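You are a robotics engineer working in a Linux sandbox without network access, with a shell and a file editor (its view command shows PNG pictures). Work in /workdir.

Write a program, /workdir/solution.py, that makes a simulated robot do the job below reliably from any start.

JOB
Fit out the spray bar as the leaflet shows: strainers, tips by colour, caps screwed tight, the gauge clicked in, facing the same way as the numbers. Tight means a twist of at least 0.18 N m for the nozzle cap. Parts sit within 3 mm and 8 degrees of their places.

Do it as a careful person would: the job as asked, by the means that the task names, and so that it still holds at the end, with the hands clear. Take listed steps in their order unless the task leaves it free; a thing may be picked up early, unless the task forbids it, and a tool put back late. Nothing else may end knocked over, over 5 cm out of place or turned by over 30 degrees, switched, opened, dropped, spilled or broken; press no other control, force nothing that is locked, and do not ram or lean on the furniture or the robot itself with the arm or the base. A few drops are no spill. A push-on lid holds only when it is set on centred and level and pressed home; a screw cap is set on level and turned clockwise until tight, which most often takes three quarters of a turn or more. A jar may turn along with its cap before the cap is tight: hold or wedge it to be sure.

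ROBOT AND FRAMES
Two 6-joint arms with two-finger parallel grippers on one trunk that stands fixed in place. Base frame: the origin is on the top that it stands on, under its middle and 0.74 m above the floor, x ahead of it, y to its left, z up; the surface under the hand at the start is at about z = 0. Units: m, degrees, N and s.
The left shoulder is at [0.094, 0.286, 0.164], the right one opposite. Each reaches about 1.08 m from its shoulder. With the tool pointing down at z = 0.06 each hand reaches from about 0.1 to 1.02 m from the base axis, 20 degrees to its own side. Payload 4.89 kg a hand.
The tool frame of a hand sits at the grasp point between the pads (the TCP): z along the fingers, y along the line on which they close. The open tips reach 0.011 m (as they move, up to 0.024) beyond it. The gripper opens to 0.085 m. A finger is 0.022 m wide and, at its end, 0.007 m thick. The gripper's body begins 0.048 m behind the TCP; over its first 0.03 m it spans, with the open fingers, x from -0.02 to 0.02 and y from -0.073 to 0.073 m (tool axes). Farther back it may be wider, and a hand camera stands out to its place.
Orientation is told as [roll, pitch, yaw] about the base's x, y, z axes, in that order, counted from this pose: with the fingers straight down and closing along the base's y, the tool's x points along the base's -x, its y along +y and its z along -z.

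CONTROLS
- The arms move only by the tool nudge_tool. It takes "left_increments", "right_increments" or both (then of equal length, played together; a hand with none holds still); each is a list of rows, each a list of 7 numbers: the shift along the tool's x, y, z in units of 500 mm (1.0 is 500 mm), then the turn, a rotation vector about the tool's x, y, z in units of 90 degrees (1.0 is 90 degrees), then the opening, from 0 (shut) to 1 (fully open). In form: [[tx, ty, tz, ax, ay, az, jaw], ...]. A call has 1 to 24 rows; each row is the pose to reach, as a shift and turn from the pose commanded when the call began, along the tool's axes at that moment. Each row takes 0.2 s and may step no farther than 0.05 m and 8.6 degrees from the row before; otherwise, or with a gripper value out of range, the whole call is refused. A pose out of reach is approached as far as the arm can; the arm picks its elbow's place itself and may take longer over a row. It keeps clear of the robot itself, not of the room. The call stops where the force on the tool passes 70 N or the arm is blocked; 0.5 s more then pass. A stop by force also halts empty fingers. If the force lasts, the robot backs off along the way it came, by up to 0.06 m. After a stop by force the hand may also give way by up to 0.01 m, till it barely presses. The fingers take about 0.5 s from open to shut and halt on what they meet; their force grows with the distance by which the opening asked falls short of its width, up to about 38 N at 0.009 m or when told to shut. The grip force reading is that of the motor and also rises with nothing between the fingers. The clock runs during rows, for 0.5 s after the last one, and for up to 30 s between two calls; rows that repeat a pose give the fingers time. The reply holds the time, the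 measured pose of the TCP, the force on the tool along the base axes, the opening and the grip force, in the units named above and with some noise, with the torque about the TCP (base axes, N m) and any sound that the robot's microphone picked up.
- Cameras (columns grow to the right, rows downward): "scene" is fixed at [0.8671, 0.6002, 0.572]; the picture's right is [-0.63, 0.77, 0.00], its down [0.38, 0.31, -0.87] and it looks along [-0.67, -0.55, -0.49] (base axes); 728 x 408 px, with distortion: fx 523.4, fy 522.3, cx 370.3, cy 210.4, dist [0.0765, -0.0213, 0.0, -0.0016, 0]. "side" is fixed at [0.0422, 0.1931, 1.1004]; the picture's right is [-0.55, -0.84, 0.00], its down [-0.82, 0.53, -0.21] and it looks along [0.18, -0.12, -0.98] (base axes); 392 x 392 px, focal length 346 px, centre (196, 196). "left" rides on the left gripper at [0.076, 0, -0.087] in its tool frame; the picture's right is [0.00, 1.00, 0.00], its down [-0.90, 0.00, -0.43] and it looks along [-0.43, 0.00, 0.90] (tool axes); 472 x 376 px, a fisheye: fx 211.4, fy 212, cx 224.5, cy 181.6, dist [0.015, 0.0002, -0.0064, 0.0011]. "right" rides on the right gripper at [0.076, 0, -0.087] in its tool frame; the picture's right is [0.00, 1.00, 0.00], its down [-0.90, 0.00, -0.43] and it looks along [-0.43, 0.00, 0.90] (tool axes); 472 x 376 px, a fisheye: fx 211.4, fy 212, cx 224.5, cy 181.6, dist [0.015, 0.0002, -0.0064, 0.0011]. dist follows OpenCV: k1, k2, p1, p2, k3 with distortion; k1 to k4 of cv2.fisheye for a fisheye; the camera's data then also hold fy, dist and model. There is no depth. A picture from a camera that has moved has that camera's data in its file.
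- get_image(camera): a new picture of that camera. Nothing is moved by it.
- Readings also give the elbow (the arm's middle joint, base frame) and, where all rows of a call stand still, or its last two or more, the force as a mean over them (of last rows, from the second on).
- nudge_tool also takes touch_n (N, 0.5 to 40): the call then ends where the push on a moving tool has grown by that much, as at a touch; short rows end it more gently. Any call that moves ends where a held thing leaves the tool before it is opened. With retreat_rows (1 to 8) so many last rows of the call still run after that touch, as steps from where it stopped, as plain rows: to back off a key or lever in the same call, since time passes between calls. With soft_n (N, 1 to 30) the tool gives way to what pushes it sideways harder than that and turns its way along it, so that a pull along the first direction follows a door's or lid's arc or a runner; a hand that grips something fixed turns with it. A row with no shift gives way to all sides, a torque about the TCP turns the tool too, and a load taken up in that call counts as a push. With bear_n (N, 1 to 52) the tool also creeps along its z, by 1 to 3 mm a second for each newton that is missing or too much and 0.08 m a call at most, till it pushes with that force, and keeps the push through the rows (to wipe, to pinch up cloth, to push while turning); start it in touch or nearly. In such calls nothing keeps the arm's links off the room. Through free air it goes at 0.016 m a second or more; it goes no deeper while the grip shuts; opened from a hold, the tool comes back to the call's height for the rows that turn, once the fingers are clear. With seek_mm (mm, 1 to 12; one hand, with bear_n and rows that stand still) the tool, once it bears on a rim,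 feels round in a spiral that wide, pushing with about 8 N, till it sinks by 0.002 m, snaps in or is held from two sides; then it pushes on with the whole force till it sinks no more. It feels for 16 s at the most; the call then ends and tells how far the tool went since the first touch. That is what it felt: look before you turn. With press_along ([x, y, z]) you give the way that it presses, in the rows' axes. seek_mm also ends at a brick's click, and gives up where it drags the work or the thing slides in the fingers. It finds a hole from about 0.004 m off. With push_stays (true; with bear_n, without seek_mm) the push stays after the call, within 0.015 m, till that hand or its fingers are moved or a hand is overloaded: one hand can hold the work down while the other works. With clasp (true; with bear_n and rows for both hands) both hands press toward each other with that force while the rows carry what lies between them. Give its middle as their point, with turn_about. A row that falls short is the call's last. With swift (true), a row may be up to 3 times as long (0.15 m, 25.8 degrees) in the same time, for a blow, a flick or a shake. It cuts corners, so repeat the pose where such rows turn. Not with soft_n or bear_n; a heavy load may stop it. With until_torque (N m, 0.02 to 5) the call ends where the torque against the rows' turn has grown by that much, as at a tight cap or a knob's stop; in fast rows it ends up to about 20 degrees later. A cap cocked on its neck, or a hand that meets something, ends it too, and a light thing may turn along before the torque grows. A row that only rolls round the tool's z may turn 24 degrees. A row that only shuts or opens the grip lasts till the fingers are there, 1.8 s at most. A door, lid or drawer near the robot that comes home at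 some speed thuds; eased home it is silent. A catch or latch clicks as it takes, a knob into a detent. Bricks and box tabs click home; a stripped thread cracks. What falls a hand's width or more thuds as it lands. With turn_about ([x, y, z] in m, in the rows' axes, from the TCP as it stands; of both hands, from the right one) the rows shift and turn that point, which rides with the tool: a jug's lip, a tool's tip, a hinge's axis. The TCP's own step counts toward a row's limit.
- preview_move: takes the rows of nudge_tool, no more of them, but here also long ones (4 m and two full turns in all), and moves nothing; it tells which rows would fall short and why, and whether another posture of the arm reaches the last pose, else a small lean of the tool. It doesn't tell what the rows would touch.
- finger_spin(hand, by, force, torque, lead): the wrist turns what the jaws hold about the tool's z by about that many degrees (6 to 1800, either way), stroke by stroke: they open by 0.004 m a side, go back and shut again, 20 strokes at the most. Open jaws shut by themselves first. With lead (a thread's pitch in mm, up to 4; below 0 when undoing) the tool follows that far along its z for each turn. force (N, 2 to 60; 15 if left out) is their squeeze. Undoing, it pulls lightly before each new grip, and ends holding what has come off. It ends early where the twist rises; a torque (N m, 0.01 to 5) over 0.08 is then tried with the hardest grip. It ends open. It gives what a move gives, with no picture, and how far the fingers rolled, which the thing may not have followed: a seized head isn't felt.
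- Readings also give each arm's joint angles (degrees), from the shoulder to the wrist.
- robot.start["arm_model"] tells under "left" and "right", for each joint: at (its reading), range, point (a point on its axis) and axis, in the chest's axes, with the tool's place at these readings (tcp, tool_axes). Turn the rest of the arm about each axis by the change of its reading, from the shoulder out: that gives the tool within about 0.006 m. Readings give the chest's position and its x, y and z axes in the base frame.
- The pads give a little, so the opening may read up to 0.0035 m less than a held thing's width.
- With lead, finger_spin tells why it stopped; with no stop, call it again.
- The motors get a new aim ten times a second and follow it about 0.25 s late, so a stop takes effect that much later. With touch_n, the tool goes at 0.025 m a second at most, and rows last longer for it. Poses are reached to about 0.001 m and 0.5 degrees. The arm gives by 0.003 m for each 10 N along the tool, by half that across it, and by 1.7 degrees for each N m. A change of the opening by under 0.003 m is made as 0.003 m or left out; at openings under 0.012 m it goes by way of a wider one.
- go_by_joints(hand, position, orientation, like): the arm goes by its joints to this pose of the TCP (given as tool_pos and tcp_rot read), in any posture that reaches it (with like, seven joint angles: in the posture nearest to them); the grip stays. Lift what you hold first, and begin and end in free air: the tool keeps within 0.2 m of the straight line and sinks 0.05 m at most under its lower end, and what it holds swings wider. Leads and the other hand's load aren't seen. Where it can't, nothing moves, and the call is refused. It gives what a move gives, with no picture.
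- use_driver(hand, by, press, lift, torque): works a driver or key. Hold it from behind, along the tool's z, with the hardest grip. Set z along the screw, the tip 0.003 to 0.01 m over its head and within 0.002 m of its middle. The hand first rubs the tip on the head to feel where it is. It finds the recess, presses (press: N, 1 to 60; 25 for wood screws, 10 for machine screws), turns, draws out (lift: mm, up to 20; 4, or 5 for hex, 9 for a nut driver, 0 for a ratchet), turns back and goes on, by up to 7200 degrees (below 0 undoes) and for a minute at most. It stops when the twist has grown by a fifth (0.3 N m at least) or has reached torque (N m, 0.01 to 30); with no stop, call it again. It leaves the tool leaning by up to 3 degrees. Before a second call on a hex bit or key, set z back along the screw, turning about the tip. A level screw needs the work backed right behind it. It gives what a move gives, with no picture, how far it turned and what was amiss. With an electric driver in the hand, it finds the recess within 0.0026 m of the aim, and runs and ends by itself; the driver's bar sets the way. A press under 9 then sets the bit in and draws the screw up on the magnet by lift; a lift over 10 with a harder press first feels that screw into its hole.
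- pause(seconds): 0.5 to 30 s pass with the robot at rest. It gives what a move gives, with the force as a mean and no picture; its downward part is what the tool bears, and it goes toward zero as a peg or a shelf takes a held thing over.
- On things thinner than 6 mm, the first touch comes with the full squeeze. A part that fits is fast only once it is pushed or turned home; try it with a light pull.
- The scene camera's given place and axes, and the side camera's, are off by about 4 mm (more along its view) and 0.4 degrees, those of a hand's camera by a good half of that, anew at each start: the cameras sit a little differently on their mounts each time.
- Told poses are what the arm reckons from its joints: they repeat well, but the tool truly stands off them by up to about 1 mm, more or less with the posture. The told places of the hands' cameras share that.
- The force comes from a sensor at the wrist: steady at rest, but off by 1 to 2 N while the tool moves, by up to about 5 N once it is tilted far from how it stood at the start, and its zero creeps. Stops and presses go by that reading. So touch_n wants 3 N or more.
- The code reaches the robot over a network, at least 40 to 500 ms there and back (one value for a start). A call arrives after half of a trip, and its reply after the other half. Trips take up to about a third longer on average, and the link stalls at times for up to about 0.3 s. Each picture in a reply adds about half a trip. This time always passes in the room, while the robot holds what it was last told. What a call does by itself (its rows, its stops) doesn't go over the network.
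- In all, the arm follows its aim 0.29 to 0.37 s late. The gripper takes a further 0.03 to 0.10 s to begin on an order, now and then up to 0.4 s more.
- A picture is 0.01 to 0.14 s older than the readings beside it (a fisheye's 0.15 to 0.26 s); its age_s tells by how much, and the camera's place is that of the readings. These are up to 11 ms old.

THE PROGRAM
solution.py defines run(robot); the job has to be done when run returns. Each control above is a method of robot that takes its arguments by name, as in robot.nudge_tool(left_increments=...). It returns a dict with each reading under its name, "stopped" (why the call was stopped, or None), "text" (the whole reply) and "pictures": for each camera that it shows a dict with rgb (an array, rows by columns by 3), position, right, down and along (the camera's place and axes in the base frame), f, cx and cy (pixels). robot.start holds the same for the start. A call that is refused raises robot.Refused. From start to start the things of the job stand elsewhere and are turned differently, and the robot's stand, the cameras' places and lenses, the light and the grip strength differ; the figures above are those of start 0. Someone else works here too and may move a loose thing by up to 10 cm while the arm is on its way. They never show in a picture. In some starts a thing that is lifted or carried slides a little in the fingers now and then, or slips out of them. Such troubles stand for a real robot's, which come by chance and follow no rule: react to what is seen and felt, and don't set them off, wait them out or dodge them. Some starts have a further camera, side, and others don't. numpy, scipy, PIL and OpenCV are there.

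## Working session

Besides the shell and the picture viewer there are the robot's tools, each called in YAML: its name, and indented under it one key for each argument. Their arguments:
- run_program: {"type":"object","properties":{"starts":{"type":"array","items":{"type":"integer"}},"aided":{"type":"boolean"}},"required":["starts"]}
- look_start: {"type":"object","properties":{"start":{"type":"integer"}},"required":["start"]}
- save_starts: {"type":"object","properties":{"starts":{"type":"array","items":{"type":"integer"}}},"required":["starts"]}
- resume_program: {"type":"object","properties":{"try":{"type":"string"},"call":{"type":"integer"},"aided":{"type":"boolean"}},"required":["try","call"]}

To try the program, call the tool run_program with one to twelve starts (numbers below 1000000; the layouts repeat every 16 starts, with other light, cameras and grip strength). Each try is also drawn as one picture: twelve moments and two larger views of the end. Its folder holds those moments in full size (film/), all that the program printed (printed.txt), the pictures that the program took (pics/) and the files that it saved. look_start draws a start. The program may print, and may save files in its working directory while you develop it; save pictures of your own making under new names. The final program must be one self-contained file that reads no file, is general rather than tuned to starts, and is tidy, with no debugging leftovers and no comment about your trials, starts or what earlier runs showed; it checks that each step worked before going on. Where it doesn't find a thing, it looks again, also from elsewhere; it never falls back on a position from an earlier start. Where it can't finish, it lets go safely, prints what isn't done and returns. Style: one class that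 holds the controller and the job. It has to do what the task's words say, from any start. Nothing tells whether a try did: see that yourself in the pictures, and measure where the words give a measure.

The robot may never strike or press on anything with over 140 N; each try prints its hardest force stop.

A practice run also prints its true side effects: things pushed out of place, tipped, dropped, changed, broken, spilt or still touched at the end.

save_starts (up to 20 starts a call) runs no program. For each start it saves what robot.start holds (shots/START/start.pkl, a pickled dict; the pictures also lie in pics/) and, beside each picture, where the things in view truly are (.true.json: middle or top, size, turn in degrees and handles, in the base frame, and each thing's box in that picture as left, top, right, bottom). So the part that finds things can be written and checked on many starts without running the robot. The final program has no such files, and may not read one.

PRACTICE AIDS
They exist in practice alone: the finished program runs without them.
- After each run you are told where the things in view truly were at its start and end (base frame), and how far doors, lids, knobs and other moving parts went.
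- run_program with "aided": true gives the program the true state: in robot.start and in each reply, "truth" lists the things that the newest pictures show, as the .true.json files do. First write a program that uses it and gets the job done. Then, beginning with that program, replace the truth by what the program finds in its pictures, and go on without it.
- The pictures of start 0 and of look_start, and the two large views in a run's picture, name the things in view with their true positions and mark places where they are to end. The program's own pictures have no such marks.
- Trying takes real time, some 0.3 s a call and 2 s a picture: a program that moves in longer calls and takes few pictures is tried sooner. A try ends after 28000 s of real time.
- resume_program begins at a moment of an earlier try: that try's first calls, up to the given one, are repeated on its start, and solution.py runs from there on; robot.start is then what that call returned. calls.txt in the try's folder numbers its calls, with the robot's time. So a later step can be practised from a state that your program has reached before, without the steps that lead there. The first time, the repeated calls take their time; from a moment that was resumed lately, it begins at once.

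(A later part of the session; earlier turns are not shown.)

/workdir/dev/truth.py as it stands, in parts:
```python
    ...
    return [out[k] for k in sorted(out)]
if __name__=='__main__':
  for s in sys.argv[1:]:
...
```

View /workdir/v/sc0.png

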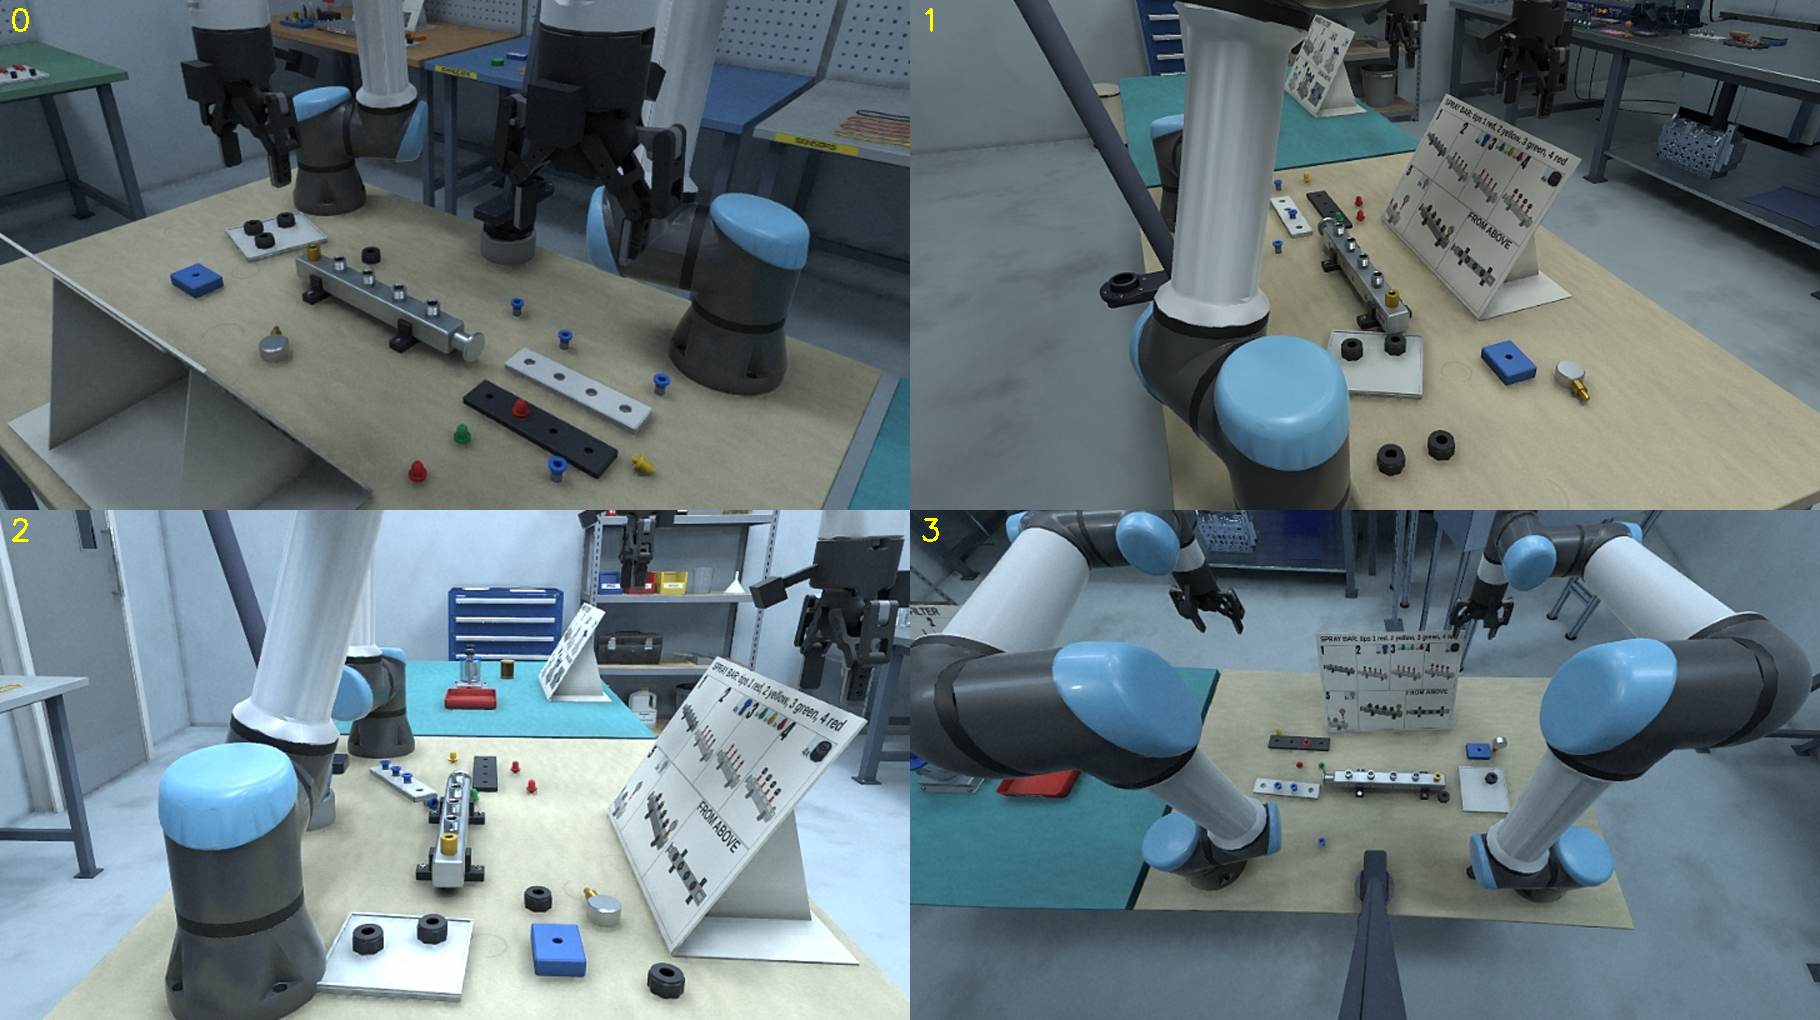

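View /workdir/v/sc1.png

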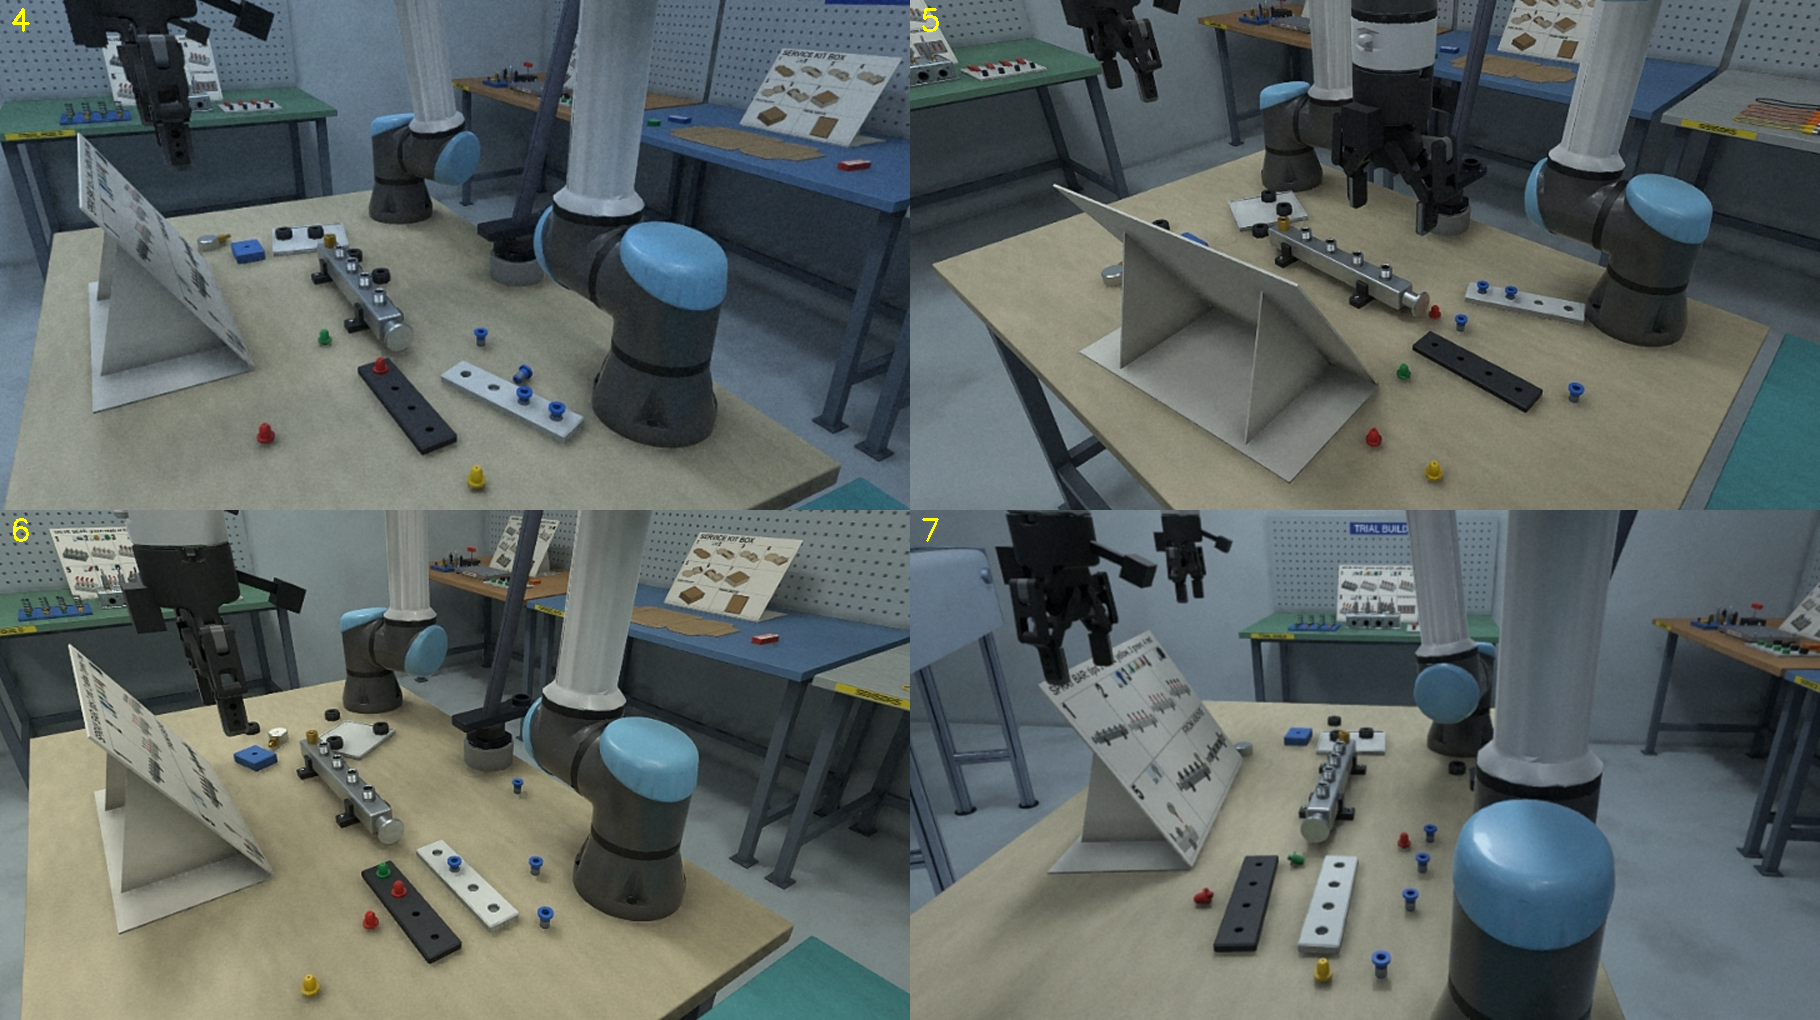

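View /workdir/v/sc2.png

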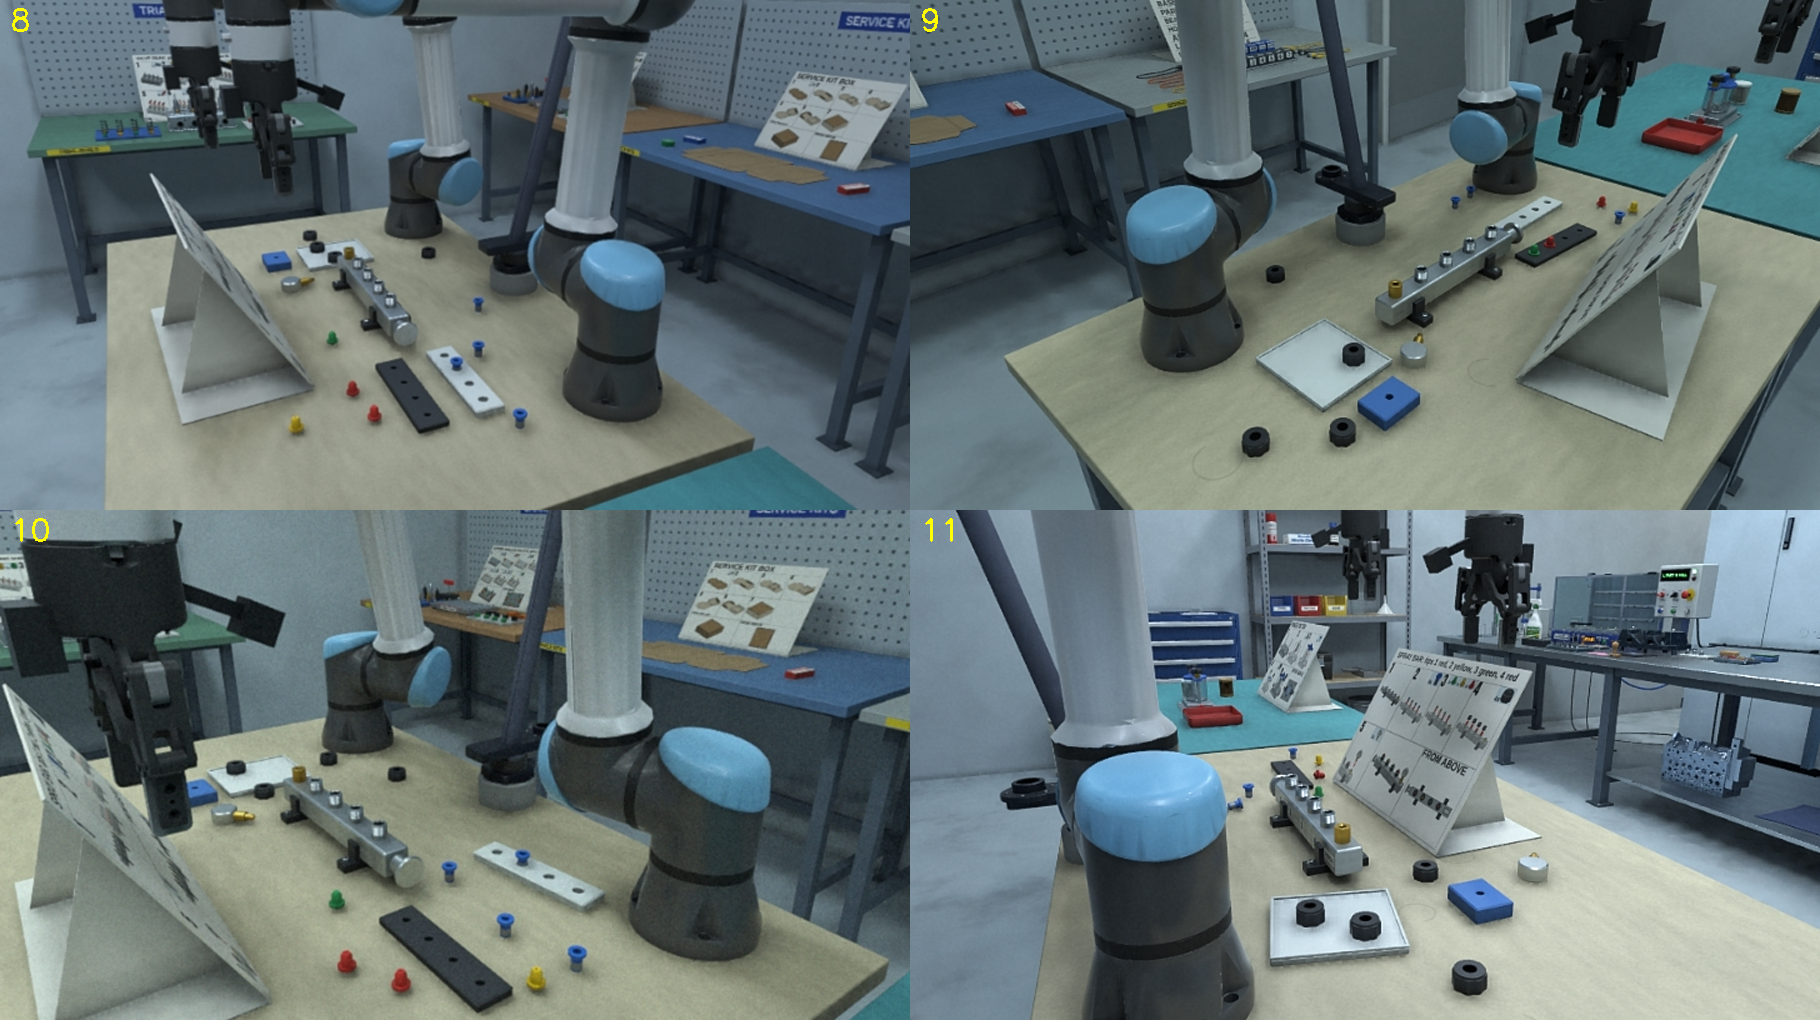

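View /workdir/v/sc3.png

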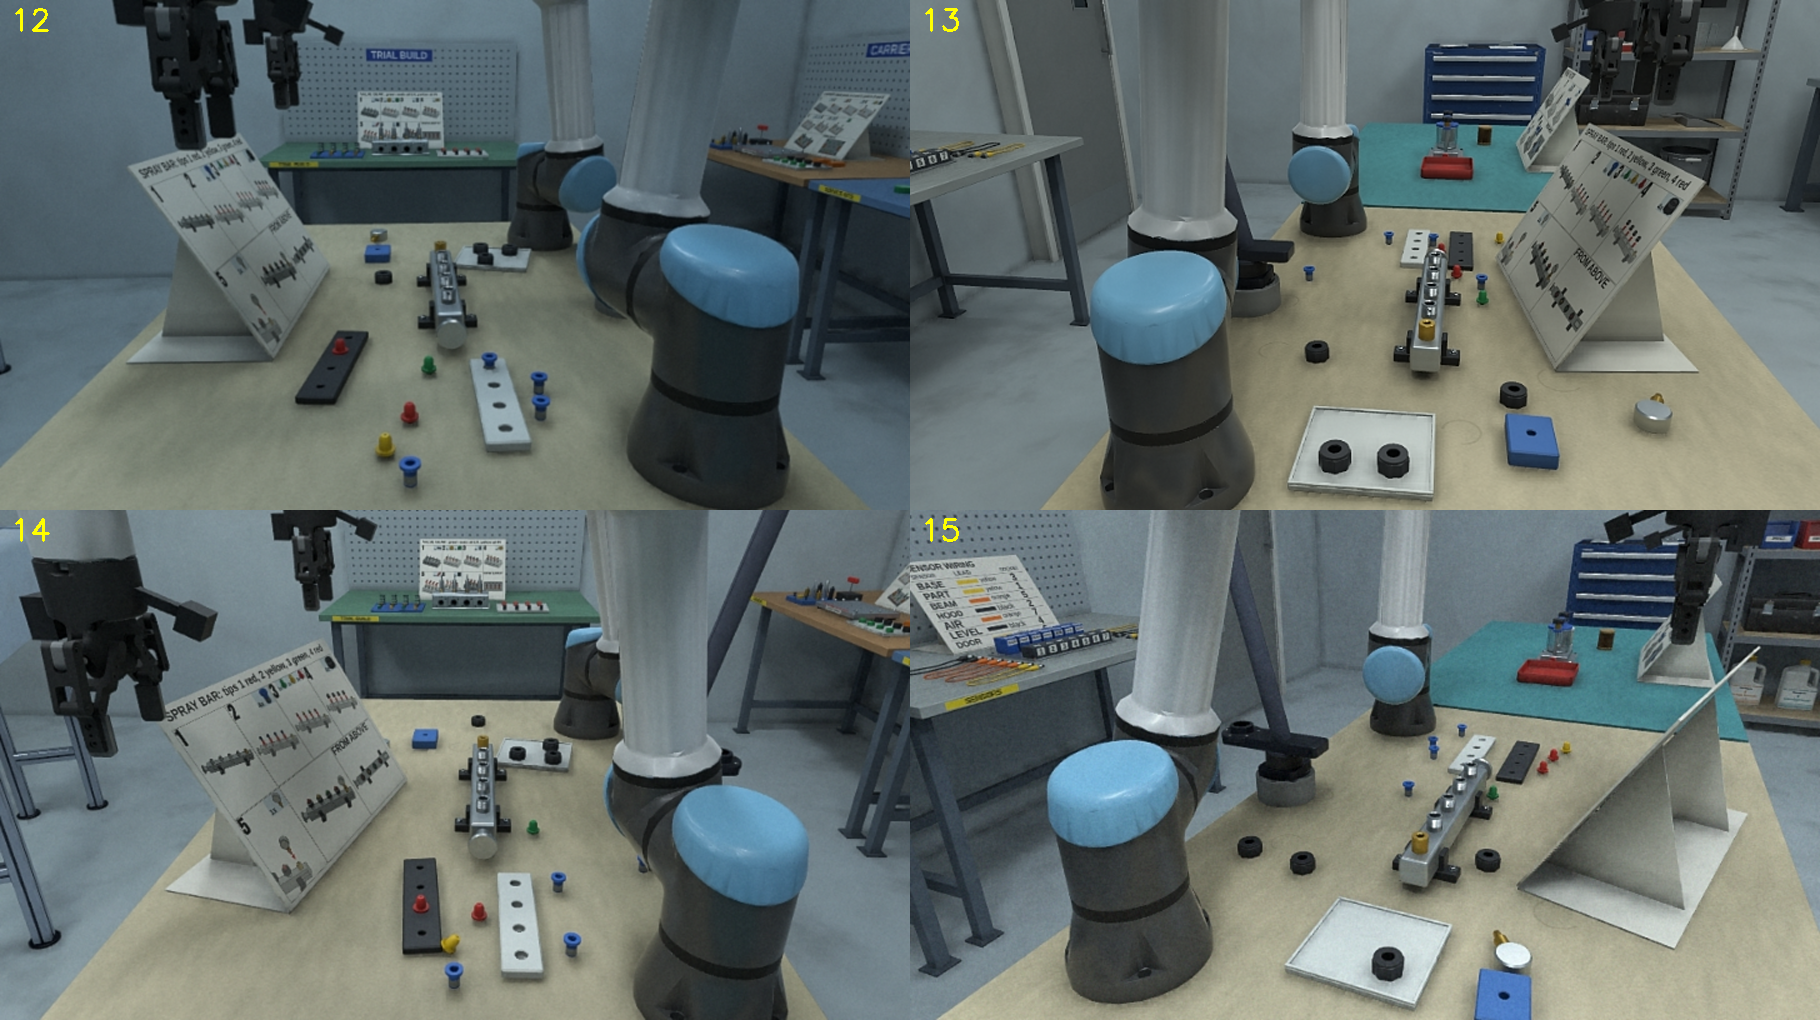

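```bash
cd /workdir; cat > dev/base.py <<'E'
import numpy as np, cv2, pickle, time
from scipy.spatial.transform import Rotation as Rot
R0=np.diag([-1.,1.,-1.])
def rot(rpy): return Rot.from_euler('xyz',rpy,degrees=True).as_matrix()@R0
def rpy(R): return Rot.from_matrix(R@R0).as_euler('xyz',degrees=True)
class B:
    def __init__(s,robot):
        s.r=robot; s.last=robot.start; s.jaw={h:min(1,robot.start[h+'_opening']/0.085) for h in('left','right')}; s.n=0
    def pose(s,h): return np.array(s.last[h+'_tool_pos']),rot(s.last[h+'_tcp_rot'])
    def call(s,name,**k):
        r=getattr(s.r,name)(**k)
        if 'left_tool_pos' in r: s.last=r
        return r
    def move(s,h,p=None,R=None,jaw=None,step=0.045,astep=8.0,hold=0,**k):
        if jaw is not None: s.jaw[h]=jaw
        while True:
            p0,Ra=s.pose(h)
            pp=p0 if p is None else np.array(p,float); RR=Ra if R is None else R
            d=Ra.T@(pp-p0); w=Rot.from_matrix(Ra.T@RR).as_rotvec(degrees=True)
            n=int(max(1,np.ceil(np.linalg.norm(d)/step),np.ceil(np.linalg.norm(w)/astep)))
            m=min(n,24-hold)
            rows=[list(d*(i+1)/n/0.5)+list(w*(i+1)/n/90)+[s.jaw[h]] for i in range(m)]
            if m==n: rows+= [rows[-1]]*hold
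            r=s.call('nudge_tool',**{h+'_increments':[[float(x) for x in q] for q in rows]},**k)
            if m==n or r['stopped']: return r
    def shot(s,cam,name=None):
        r=s.call('get_image',camera=cam); p=r['pictures'][cam]
        if name: pickle.dump(dict(p,last={k:v for k,v in s.last.items() if k!='pictures'}),open(name+'.pkl','wb'))
        return p
E
cat dev/base.py > solution.py; cat >> solution.py <<'E'
def run(robot):
    b=B(robot)
    print(robot.start.keys()); print([x for x in dir(robot) if not x.startswith('__')])
    print(robot.start.get('truth'))
    t=time.time()
    r=b.move('left',[0.35,0.35,0.30],rot([0,0,0])); print(r['text'],r.keys(),r['pictures'].keys(),time.time()-t)
    b.shot('left','l0')
    r=b.move('right',[0.36,0.0,0.32],rot([0,0,0]))
    r=b.move('right',[0.44,0.0,0.22],rot([0,-30,0])); print(r['text'])
    r=b.call('get_image',camera='right'); print(r['text'],r.keys())
    b.shot('right','leaf0')
    r=b.move('right',[0.44,-0.1,0.22],rot([0,-30,0])); b.shot('right','leaf1')
    r=b.move('right',[0.44,0.1,0.22],rot([0,-30,0])); b.shot('right','leaf2')
    r=b.move('right',[0.50,0.1,0.14],rot([0,-30,0])); b.shot('right','leaf3')
    r=b.move('right',[0.50,0.0,0.14],rot([0,-30,0])); b.shot('right','leaf4')
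    r=b.move('right',[0.50,-0.1,0.14],rot([0,-30,0])); b.shot('right','leaf5')
    r=b.move('right',[0.55,-0.1,0.24],rot([0,-30,0])); b.shot('right','leaf6')
    r=b.move('right',[0.55,0.0,0.24],rot([0,-30,0])); b.shot('right','leaf7')
    r=b.move('right',[0.55,0.1,0.24],rot([0,-30,0])); b.shot('right','leaf8')
    r=b.move('right',[0.27,-0.03,0.25],rot([0,0,0])); b.shot('right','bar0')
    r=b.move('right',[0.27,-0.03,0.12],rot([0,0,0])); b.shot('right','bar1')
    r=b.move('right',[0.27,-0.12,0.10],rot([0,0,0])); b.shot('right','bar2')
    r=b.move('right',[0.449,-0.082,0.10],rot([0,0,0]));
    r=b.move('right',[0.449,-0.082,0.04],rot([0,0,0])); b.shot('right','gauge')
    r=b.move('right',[0.449,-0.082,0.15],rot([0,0,0]));
    r=b.move('right',[0.277,-0.344,0.15],rot([0,0,0]));
    r=b.move('right',[0.277,-0.344,0.05],rot([0,0,0])); b.shot('right','cap')
    r=b.move('left',[0.321,0.422,0.15]); r=b.move('left',[0.321,0.422,0.04]); b.shot('left','tiplie')
    r=b.move('left',[0.396,0.356,0.05]); b.shot('left','str')
    r=b.move('left',[0.42,0.239,0.05]); b.shot('left','tip')
    print(time.time()-t)
E
```

```text
(no output)
```

run_program:
  starts: [0]
  aided: true

```text
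start 0: the program ran to its end; ended at 40 s after 42 calls; force stops 0; side effects: none; picture: runs/002_start0/film.png
truly, at the start (base frame, m): nozzle strainer middle [0.185, 0.381, 0.012], turned -31.0 degrees; spray tip middle [0.345, 0.271, 0.018], turned -90.0 degrees; nozzle strainer middle [0.396, 0.356, 0.012], turned 11.0 degrees; spray tip middle [0.321, 0.422, 0.009], turned 70.0 degrees; nozzle strainer middle [0.156, 0.131, 0.012], turned 176.0 degrees; spray tip middle [0.42, 0.239, 0.012], turned 71.0 degrees; nozzle strainer middle [0.182, 0.234, 0.012], turned 30.0 degrees; spray tip middle [0.495, 0.237, 0.012], turned 176.0 degrees; nozzle cap middle [0.182, -0.168, 0.01], turned 21.0 degrees; nozzle cap middle [0.199, -0.384, 0.018], turned -96.0 degrees; nozzle cap middle [0.277, -0.344, 0.018], turned -85.0 degrees; nozzle cap middle [0.259, -0.403, 0.018], turned -74.0 degrees; pressure gauge middle [0.449, -0.082, 0.011], turned 140.0 degrees; leaflet middle [0.641, 0.008, 0.133], turned -89.0 degrees; black tip block middle [0.345, 0.295, 0.006], turned -90.0 degrees; white strainer block middle [0.255, 0.295, 0.007], turned -90.0 degrees
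truly, at the end (base frame, m): nozzle strainer middle [0.185, 0.381, 0.012], turned -31.0 degrees; spray tip middle [0.345, 0.271, 0.018], turned -90.0 degrees; nozzle strainer middle [0.396, 0.356, 0.012], turned 11.0 degrees; spray tip middle [0.321, 0.422, 0.009], turned 70.0 degrees; nozzle strainer middle [0.156, 0.131, 0.012], turned 176.0 degrees; spray tip middle [0.42, 0.239, 0.012], turned 71.0 degrees; nozzle strainer middle [0.182, 0.234, 0.012], turned 30.0 degrees; spray tip middle [0.495, 0.237, 0.012], turned 176.0 degrees; nozzle cap middle [0.182, -0.168, 0.01], turned 21.0 degrees; nozzle cap middle [0.199, -0.384, 0.018], turned -96.0 degrees; nozzle cap middle [0.277, -0.344, 0.018], turned -85.0 degrees; nozzle cap middle [0.259, -0.403, 0.018], turned -74.0 degrees; pressure gauge middle [0.397, -0.114, 0.011], turned 139.0 degrees; white kitting board middle [0.238, -0.364, 0.006], turned -107.0 degrees; black tip block middle [0.345, 0.295, 0.006], turned -90.0 degrees; blue gauge block middle [0.425, -0.32, 0.011], turned -90.0 degrees
entre': [0.641, 0.008, 0.133], 'size': [0.42, 0.193, 0.265], 'yaw': -89.0, 'tilt': 0, 'foot_top_z': [0.0, 0.265]}, {'name': 'black tip block', 'centre': [0.345, 0.295, 0.006], 'size': [0.196, 0.048, 0.012], 'yaw': -90.0, 'tilt': 0, 'foot_top_z': [0.0, 0.012]}, {'name': 'white strainer block', 'centre': [0.255, 0.295, 0.007], 'size': [0.196, 0.048, 0.013], 'yaw': -90.0, 'tilt': 0, 'foot_top_z': [0.0, 0.013]}]
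clock: 1.3
left_tool_pos: [0.3497, 0.3503, 0.3003]
left_tcp_rot: [0.1, -0.2, 0.0]
left_wrist_force: [-0.2, -0.1, 0.4]
left_wrist_torque: [0.05, -0.03, 0.0]
left_opening: 0.0851
left_grasp_force: 0.2
left_joint angles: [-13.2, -32.2, 0.0, 119.5, 87.5, 90.0, -13.2]
left_elbow: [-0.1591, 0.362, 0.5241]
right_tool_pos: [0.4745, -0.0216, 0.2998]
right_tcp_rot: [0.0, 0.0, 0.0]
right_wrist_force: [0.3, -0.1, -0.1]
right_wrist_torque: [0.01, 0.05, 0.0]
right_opening: 0.0851
right_grasp_force: 0.0
right_joint angles: [30.4, 9.4, 0.0, 86.7, 96.1, 90.0, 30.4]
right_elbow: [0.1159, -0.379, 0.5828]
left joints allow a turn about the tool's z of: [160.0, -180.0]
chest position: [0.0, 0.0001, 0.1639]
chest axes: [[1.0, 0.0001, 0.0], [-0.0001, 1.0, 0.0], [0.0, 0.0, 1.0]] dict_keys(['stopped', 'text', 'clock', 'left_tool_pos', 'left_tcp_rot', 'left_wrist_force', 'left_wrist_torque', 'left_opening', 'left_grasp_force', 'left_joint angles', 'left_elbow', 'right_tool_pos', 'right_tcp_rot', 'right_wrist_force', 'right_wrist_torque', 'right_opening', 'right_grasp_force', 'right_joint angles', 'right_elbow', "left joints allow a turn about the tool's z of", 'chest position', 'chest axes', 'truth', 'pictures']) dict_keys([]) 1.1081445217132568
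clock: 4.5
left_tool_pos: [0.3501, 0.3503, 0.3001]
left_tcp_rot: [0.0, 0.0, 0.0]
left_wrist_force: [0.1, -0.1, 0.0]
left_wrist_torque: [0.04, 0.01, -0.01]
left_opening: 0.0851
left_grasp_force: 0.1
left_joint angles: [-13.2, -32.0, 0.0, 119.4, 87.4, 90.0, -13.2]
left_elbow: [-0.158, 0.3619, 0.524]
right_tool_pos: [0.4405, 0.0007, 0.2197]
right_tcp_rot: [0.0, -29.9, -0.1]
right_wrist_force: [0.9, -1.8, -0.1]
right_wrist_torque: [0.23, 0.08, 0.15]
right_opening: 0.0851
right_grasp_force: 0.0
right_joint angles: [42.6, 6.0, 0.0, 114.0, 142.8, 109.7, 38.7]
right_elbow: [0.088, -0.3849, 0.587]
right joints allow a turn about the tool's z of: [130.0, -210.0]
chest position: [0.0, 0.0001, 0.1639]
chest axes: [[1.0, 0.0, 0.0], [0.0, 1.0, 0.0], [0.0, 0.0, 1.0]]
taken dict_keys(['stopped', 'text', 'taken', 'truth', 'pictures'])
56.53079295158386
```

```bash
cd /workdir; ls runs/002_start0 runs/002_start0/*/ | head -100; cat runs/002_start0/calls.txt | cut -c1-200 | head -20; cat > dev/mont.py <<'E'
import sys,pickle,cv2,numpy as np,os
def load(f):
    if f.endswith('.pkl'): return pickle.load(open(f,'rb'))['rgb'][:,:,::-1].copy()
    return cv2.imread(f)
def mont(out,files,cols=2,sc=2.0):
    ims=[]
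    for f in files:
        im=load(f) if isinstance(f,str) else f
        im=cv2.resize(im,None,fx=sc,fy=sc,interpolation=cv2.INTER_CUBIC)
        if isinstance(f,str): cv2.putText(im,os.path.basename(f)[:-4],(5,20),0,0.6,(0,255,255),1)
        ims.append(im)
    H=max(i.shape[0] for i in ims);W=max(i.shape[1] for i in ims)
    ims=[cv2.copyMakeBorder(i,0,H-i.shape[0],0,W-i.shape[1],0) for i in ims]
    while len(ims)%cols: ims.append(np.zeros_like(ims[0]))
    cv2.imwrite(out,np.vstack([np.hstack(ims[i:i+cols]) for i in range(0,len(ims),cols)]))
if __name__=='__main__': mont(sys.argv[1],sys.argv[4:],int(sys.argv[2]),float(sys.argv[3]))
E
R=runs/002_start0; python3 dev/mont.py v/a.png 2 2 $R/leaf{0,4,6,8}.pkl;  python3 dev/mont.py v/b.png 2 2 $R/{bar0,bar1,bar2,gauge}.pkl; python3 dev/mont.py v/c.png 2 2 $R/{cap,tiplie,str,tip}.pkl
```

```text
runs/002_start0:
bar0.pkl
bar1.pkl
bar2.pkl
calls.txt
cap.pkl
film
film.png
gauge.pkl
l0.pkl
leaf0.pkl
leaf1.pkl
leaf2.pkl
leaf3.pkl
leaf4.pkl
leaf5.pkl
leaf6.pkl
leaf7.pkl
leaf8.pkl
pics
printed.txt
solution.py
str.pkl
tip.pkl
tiplie.pkl

runs/002_start0/film/:
00_0s.png
01_6s.png
02_6s.png
03_12s.png
04_17s.png
05_17s.png
06_23s.png
07_23s.png
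08_29s.png
09_35s.png
10_35s.png
11_40s.png

runs/002_start0/pics/:
000_left.json
000_left.png
000_right.json
000_right.png
000_scene.json
000_scene.png
000_side.json
000_side.png
002_left.json
002_left.png
005_right.json
005_right.png
006_right.json
006_right.png
009_right.json
009_right.png
011_right.json
011_right.png
013_right.json
013_right.png
016_right.json
016_right.png
018_right.json
018_right.png
020_right.json
020_right.png
022_right.json
022_right.png
025_right.json
025_right.png
027_right.json
027_right.png
030_right.json
030_right.png
032_right.json
032_right.png
035_right.json
035_right.png
040_right.json
040_right.png
044_left.json
044_left.png
046_left.json
046_left.png
048_left.json
048_left.png
1 1.3 s nudge_tool
2 1.5 s get_image
3 3.0 s nudge_tool
4 4.5 s nudge_tool
5 4.7 s get_image
6 5.0 s get_image
7 6.4 s nudge_tool
8 6.6 s get_image
9 8.6 s nudge_tool
10 8.8 s get_image
11 10.4 s nudge_tool
12 10.6 s get_image
13 12.1 s nudge_tool
14 12.3 s get_image
15 13.7 s nudge_tool
16 13.9 s get_image
17 15.4 s nudge_tool
18 15.6 s get_image
19 17.0 s nudge_tool
20 17.2 s get_image
```

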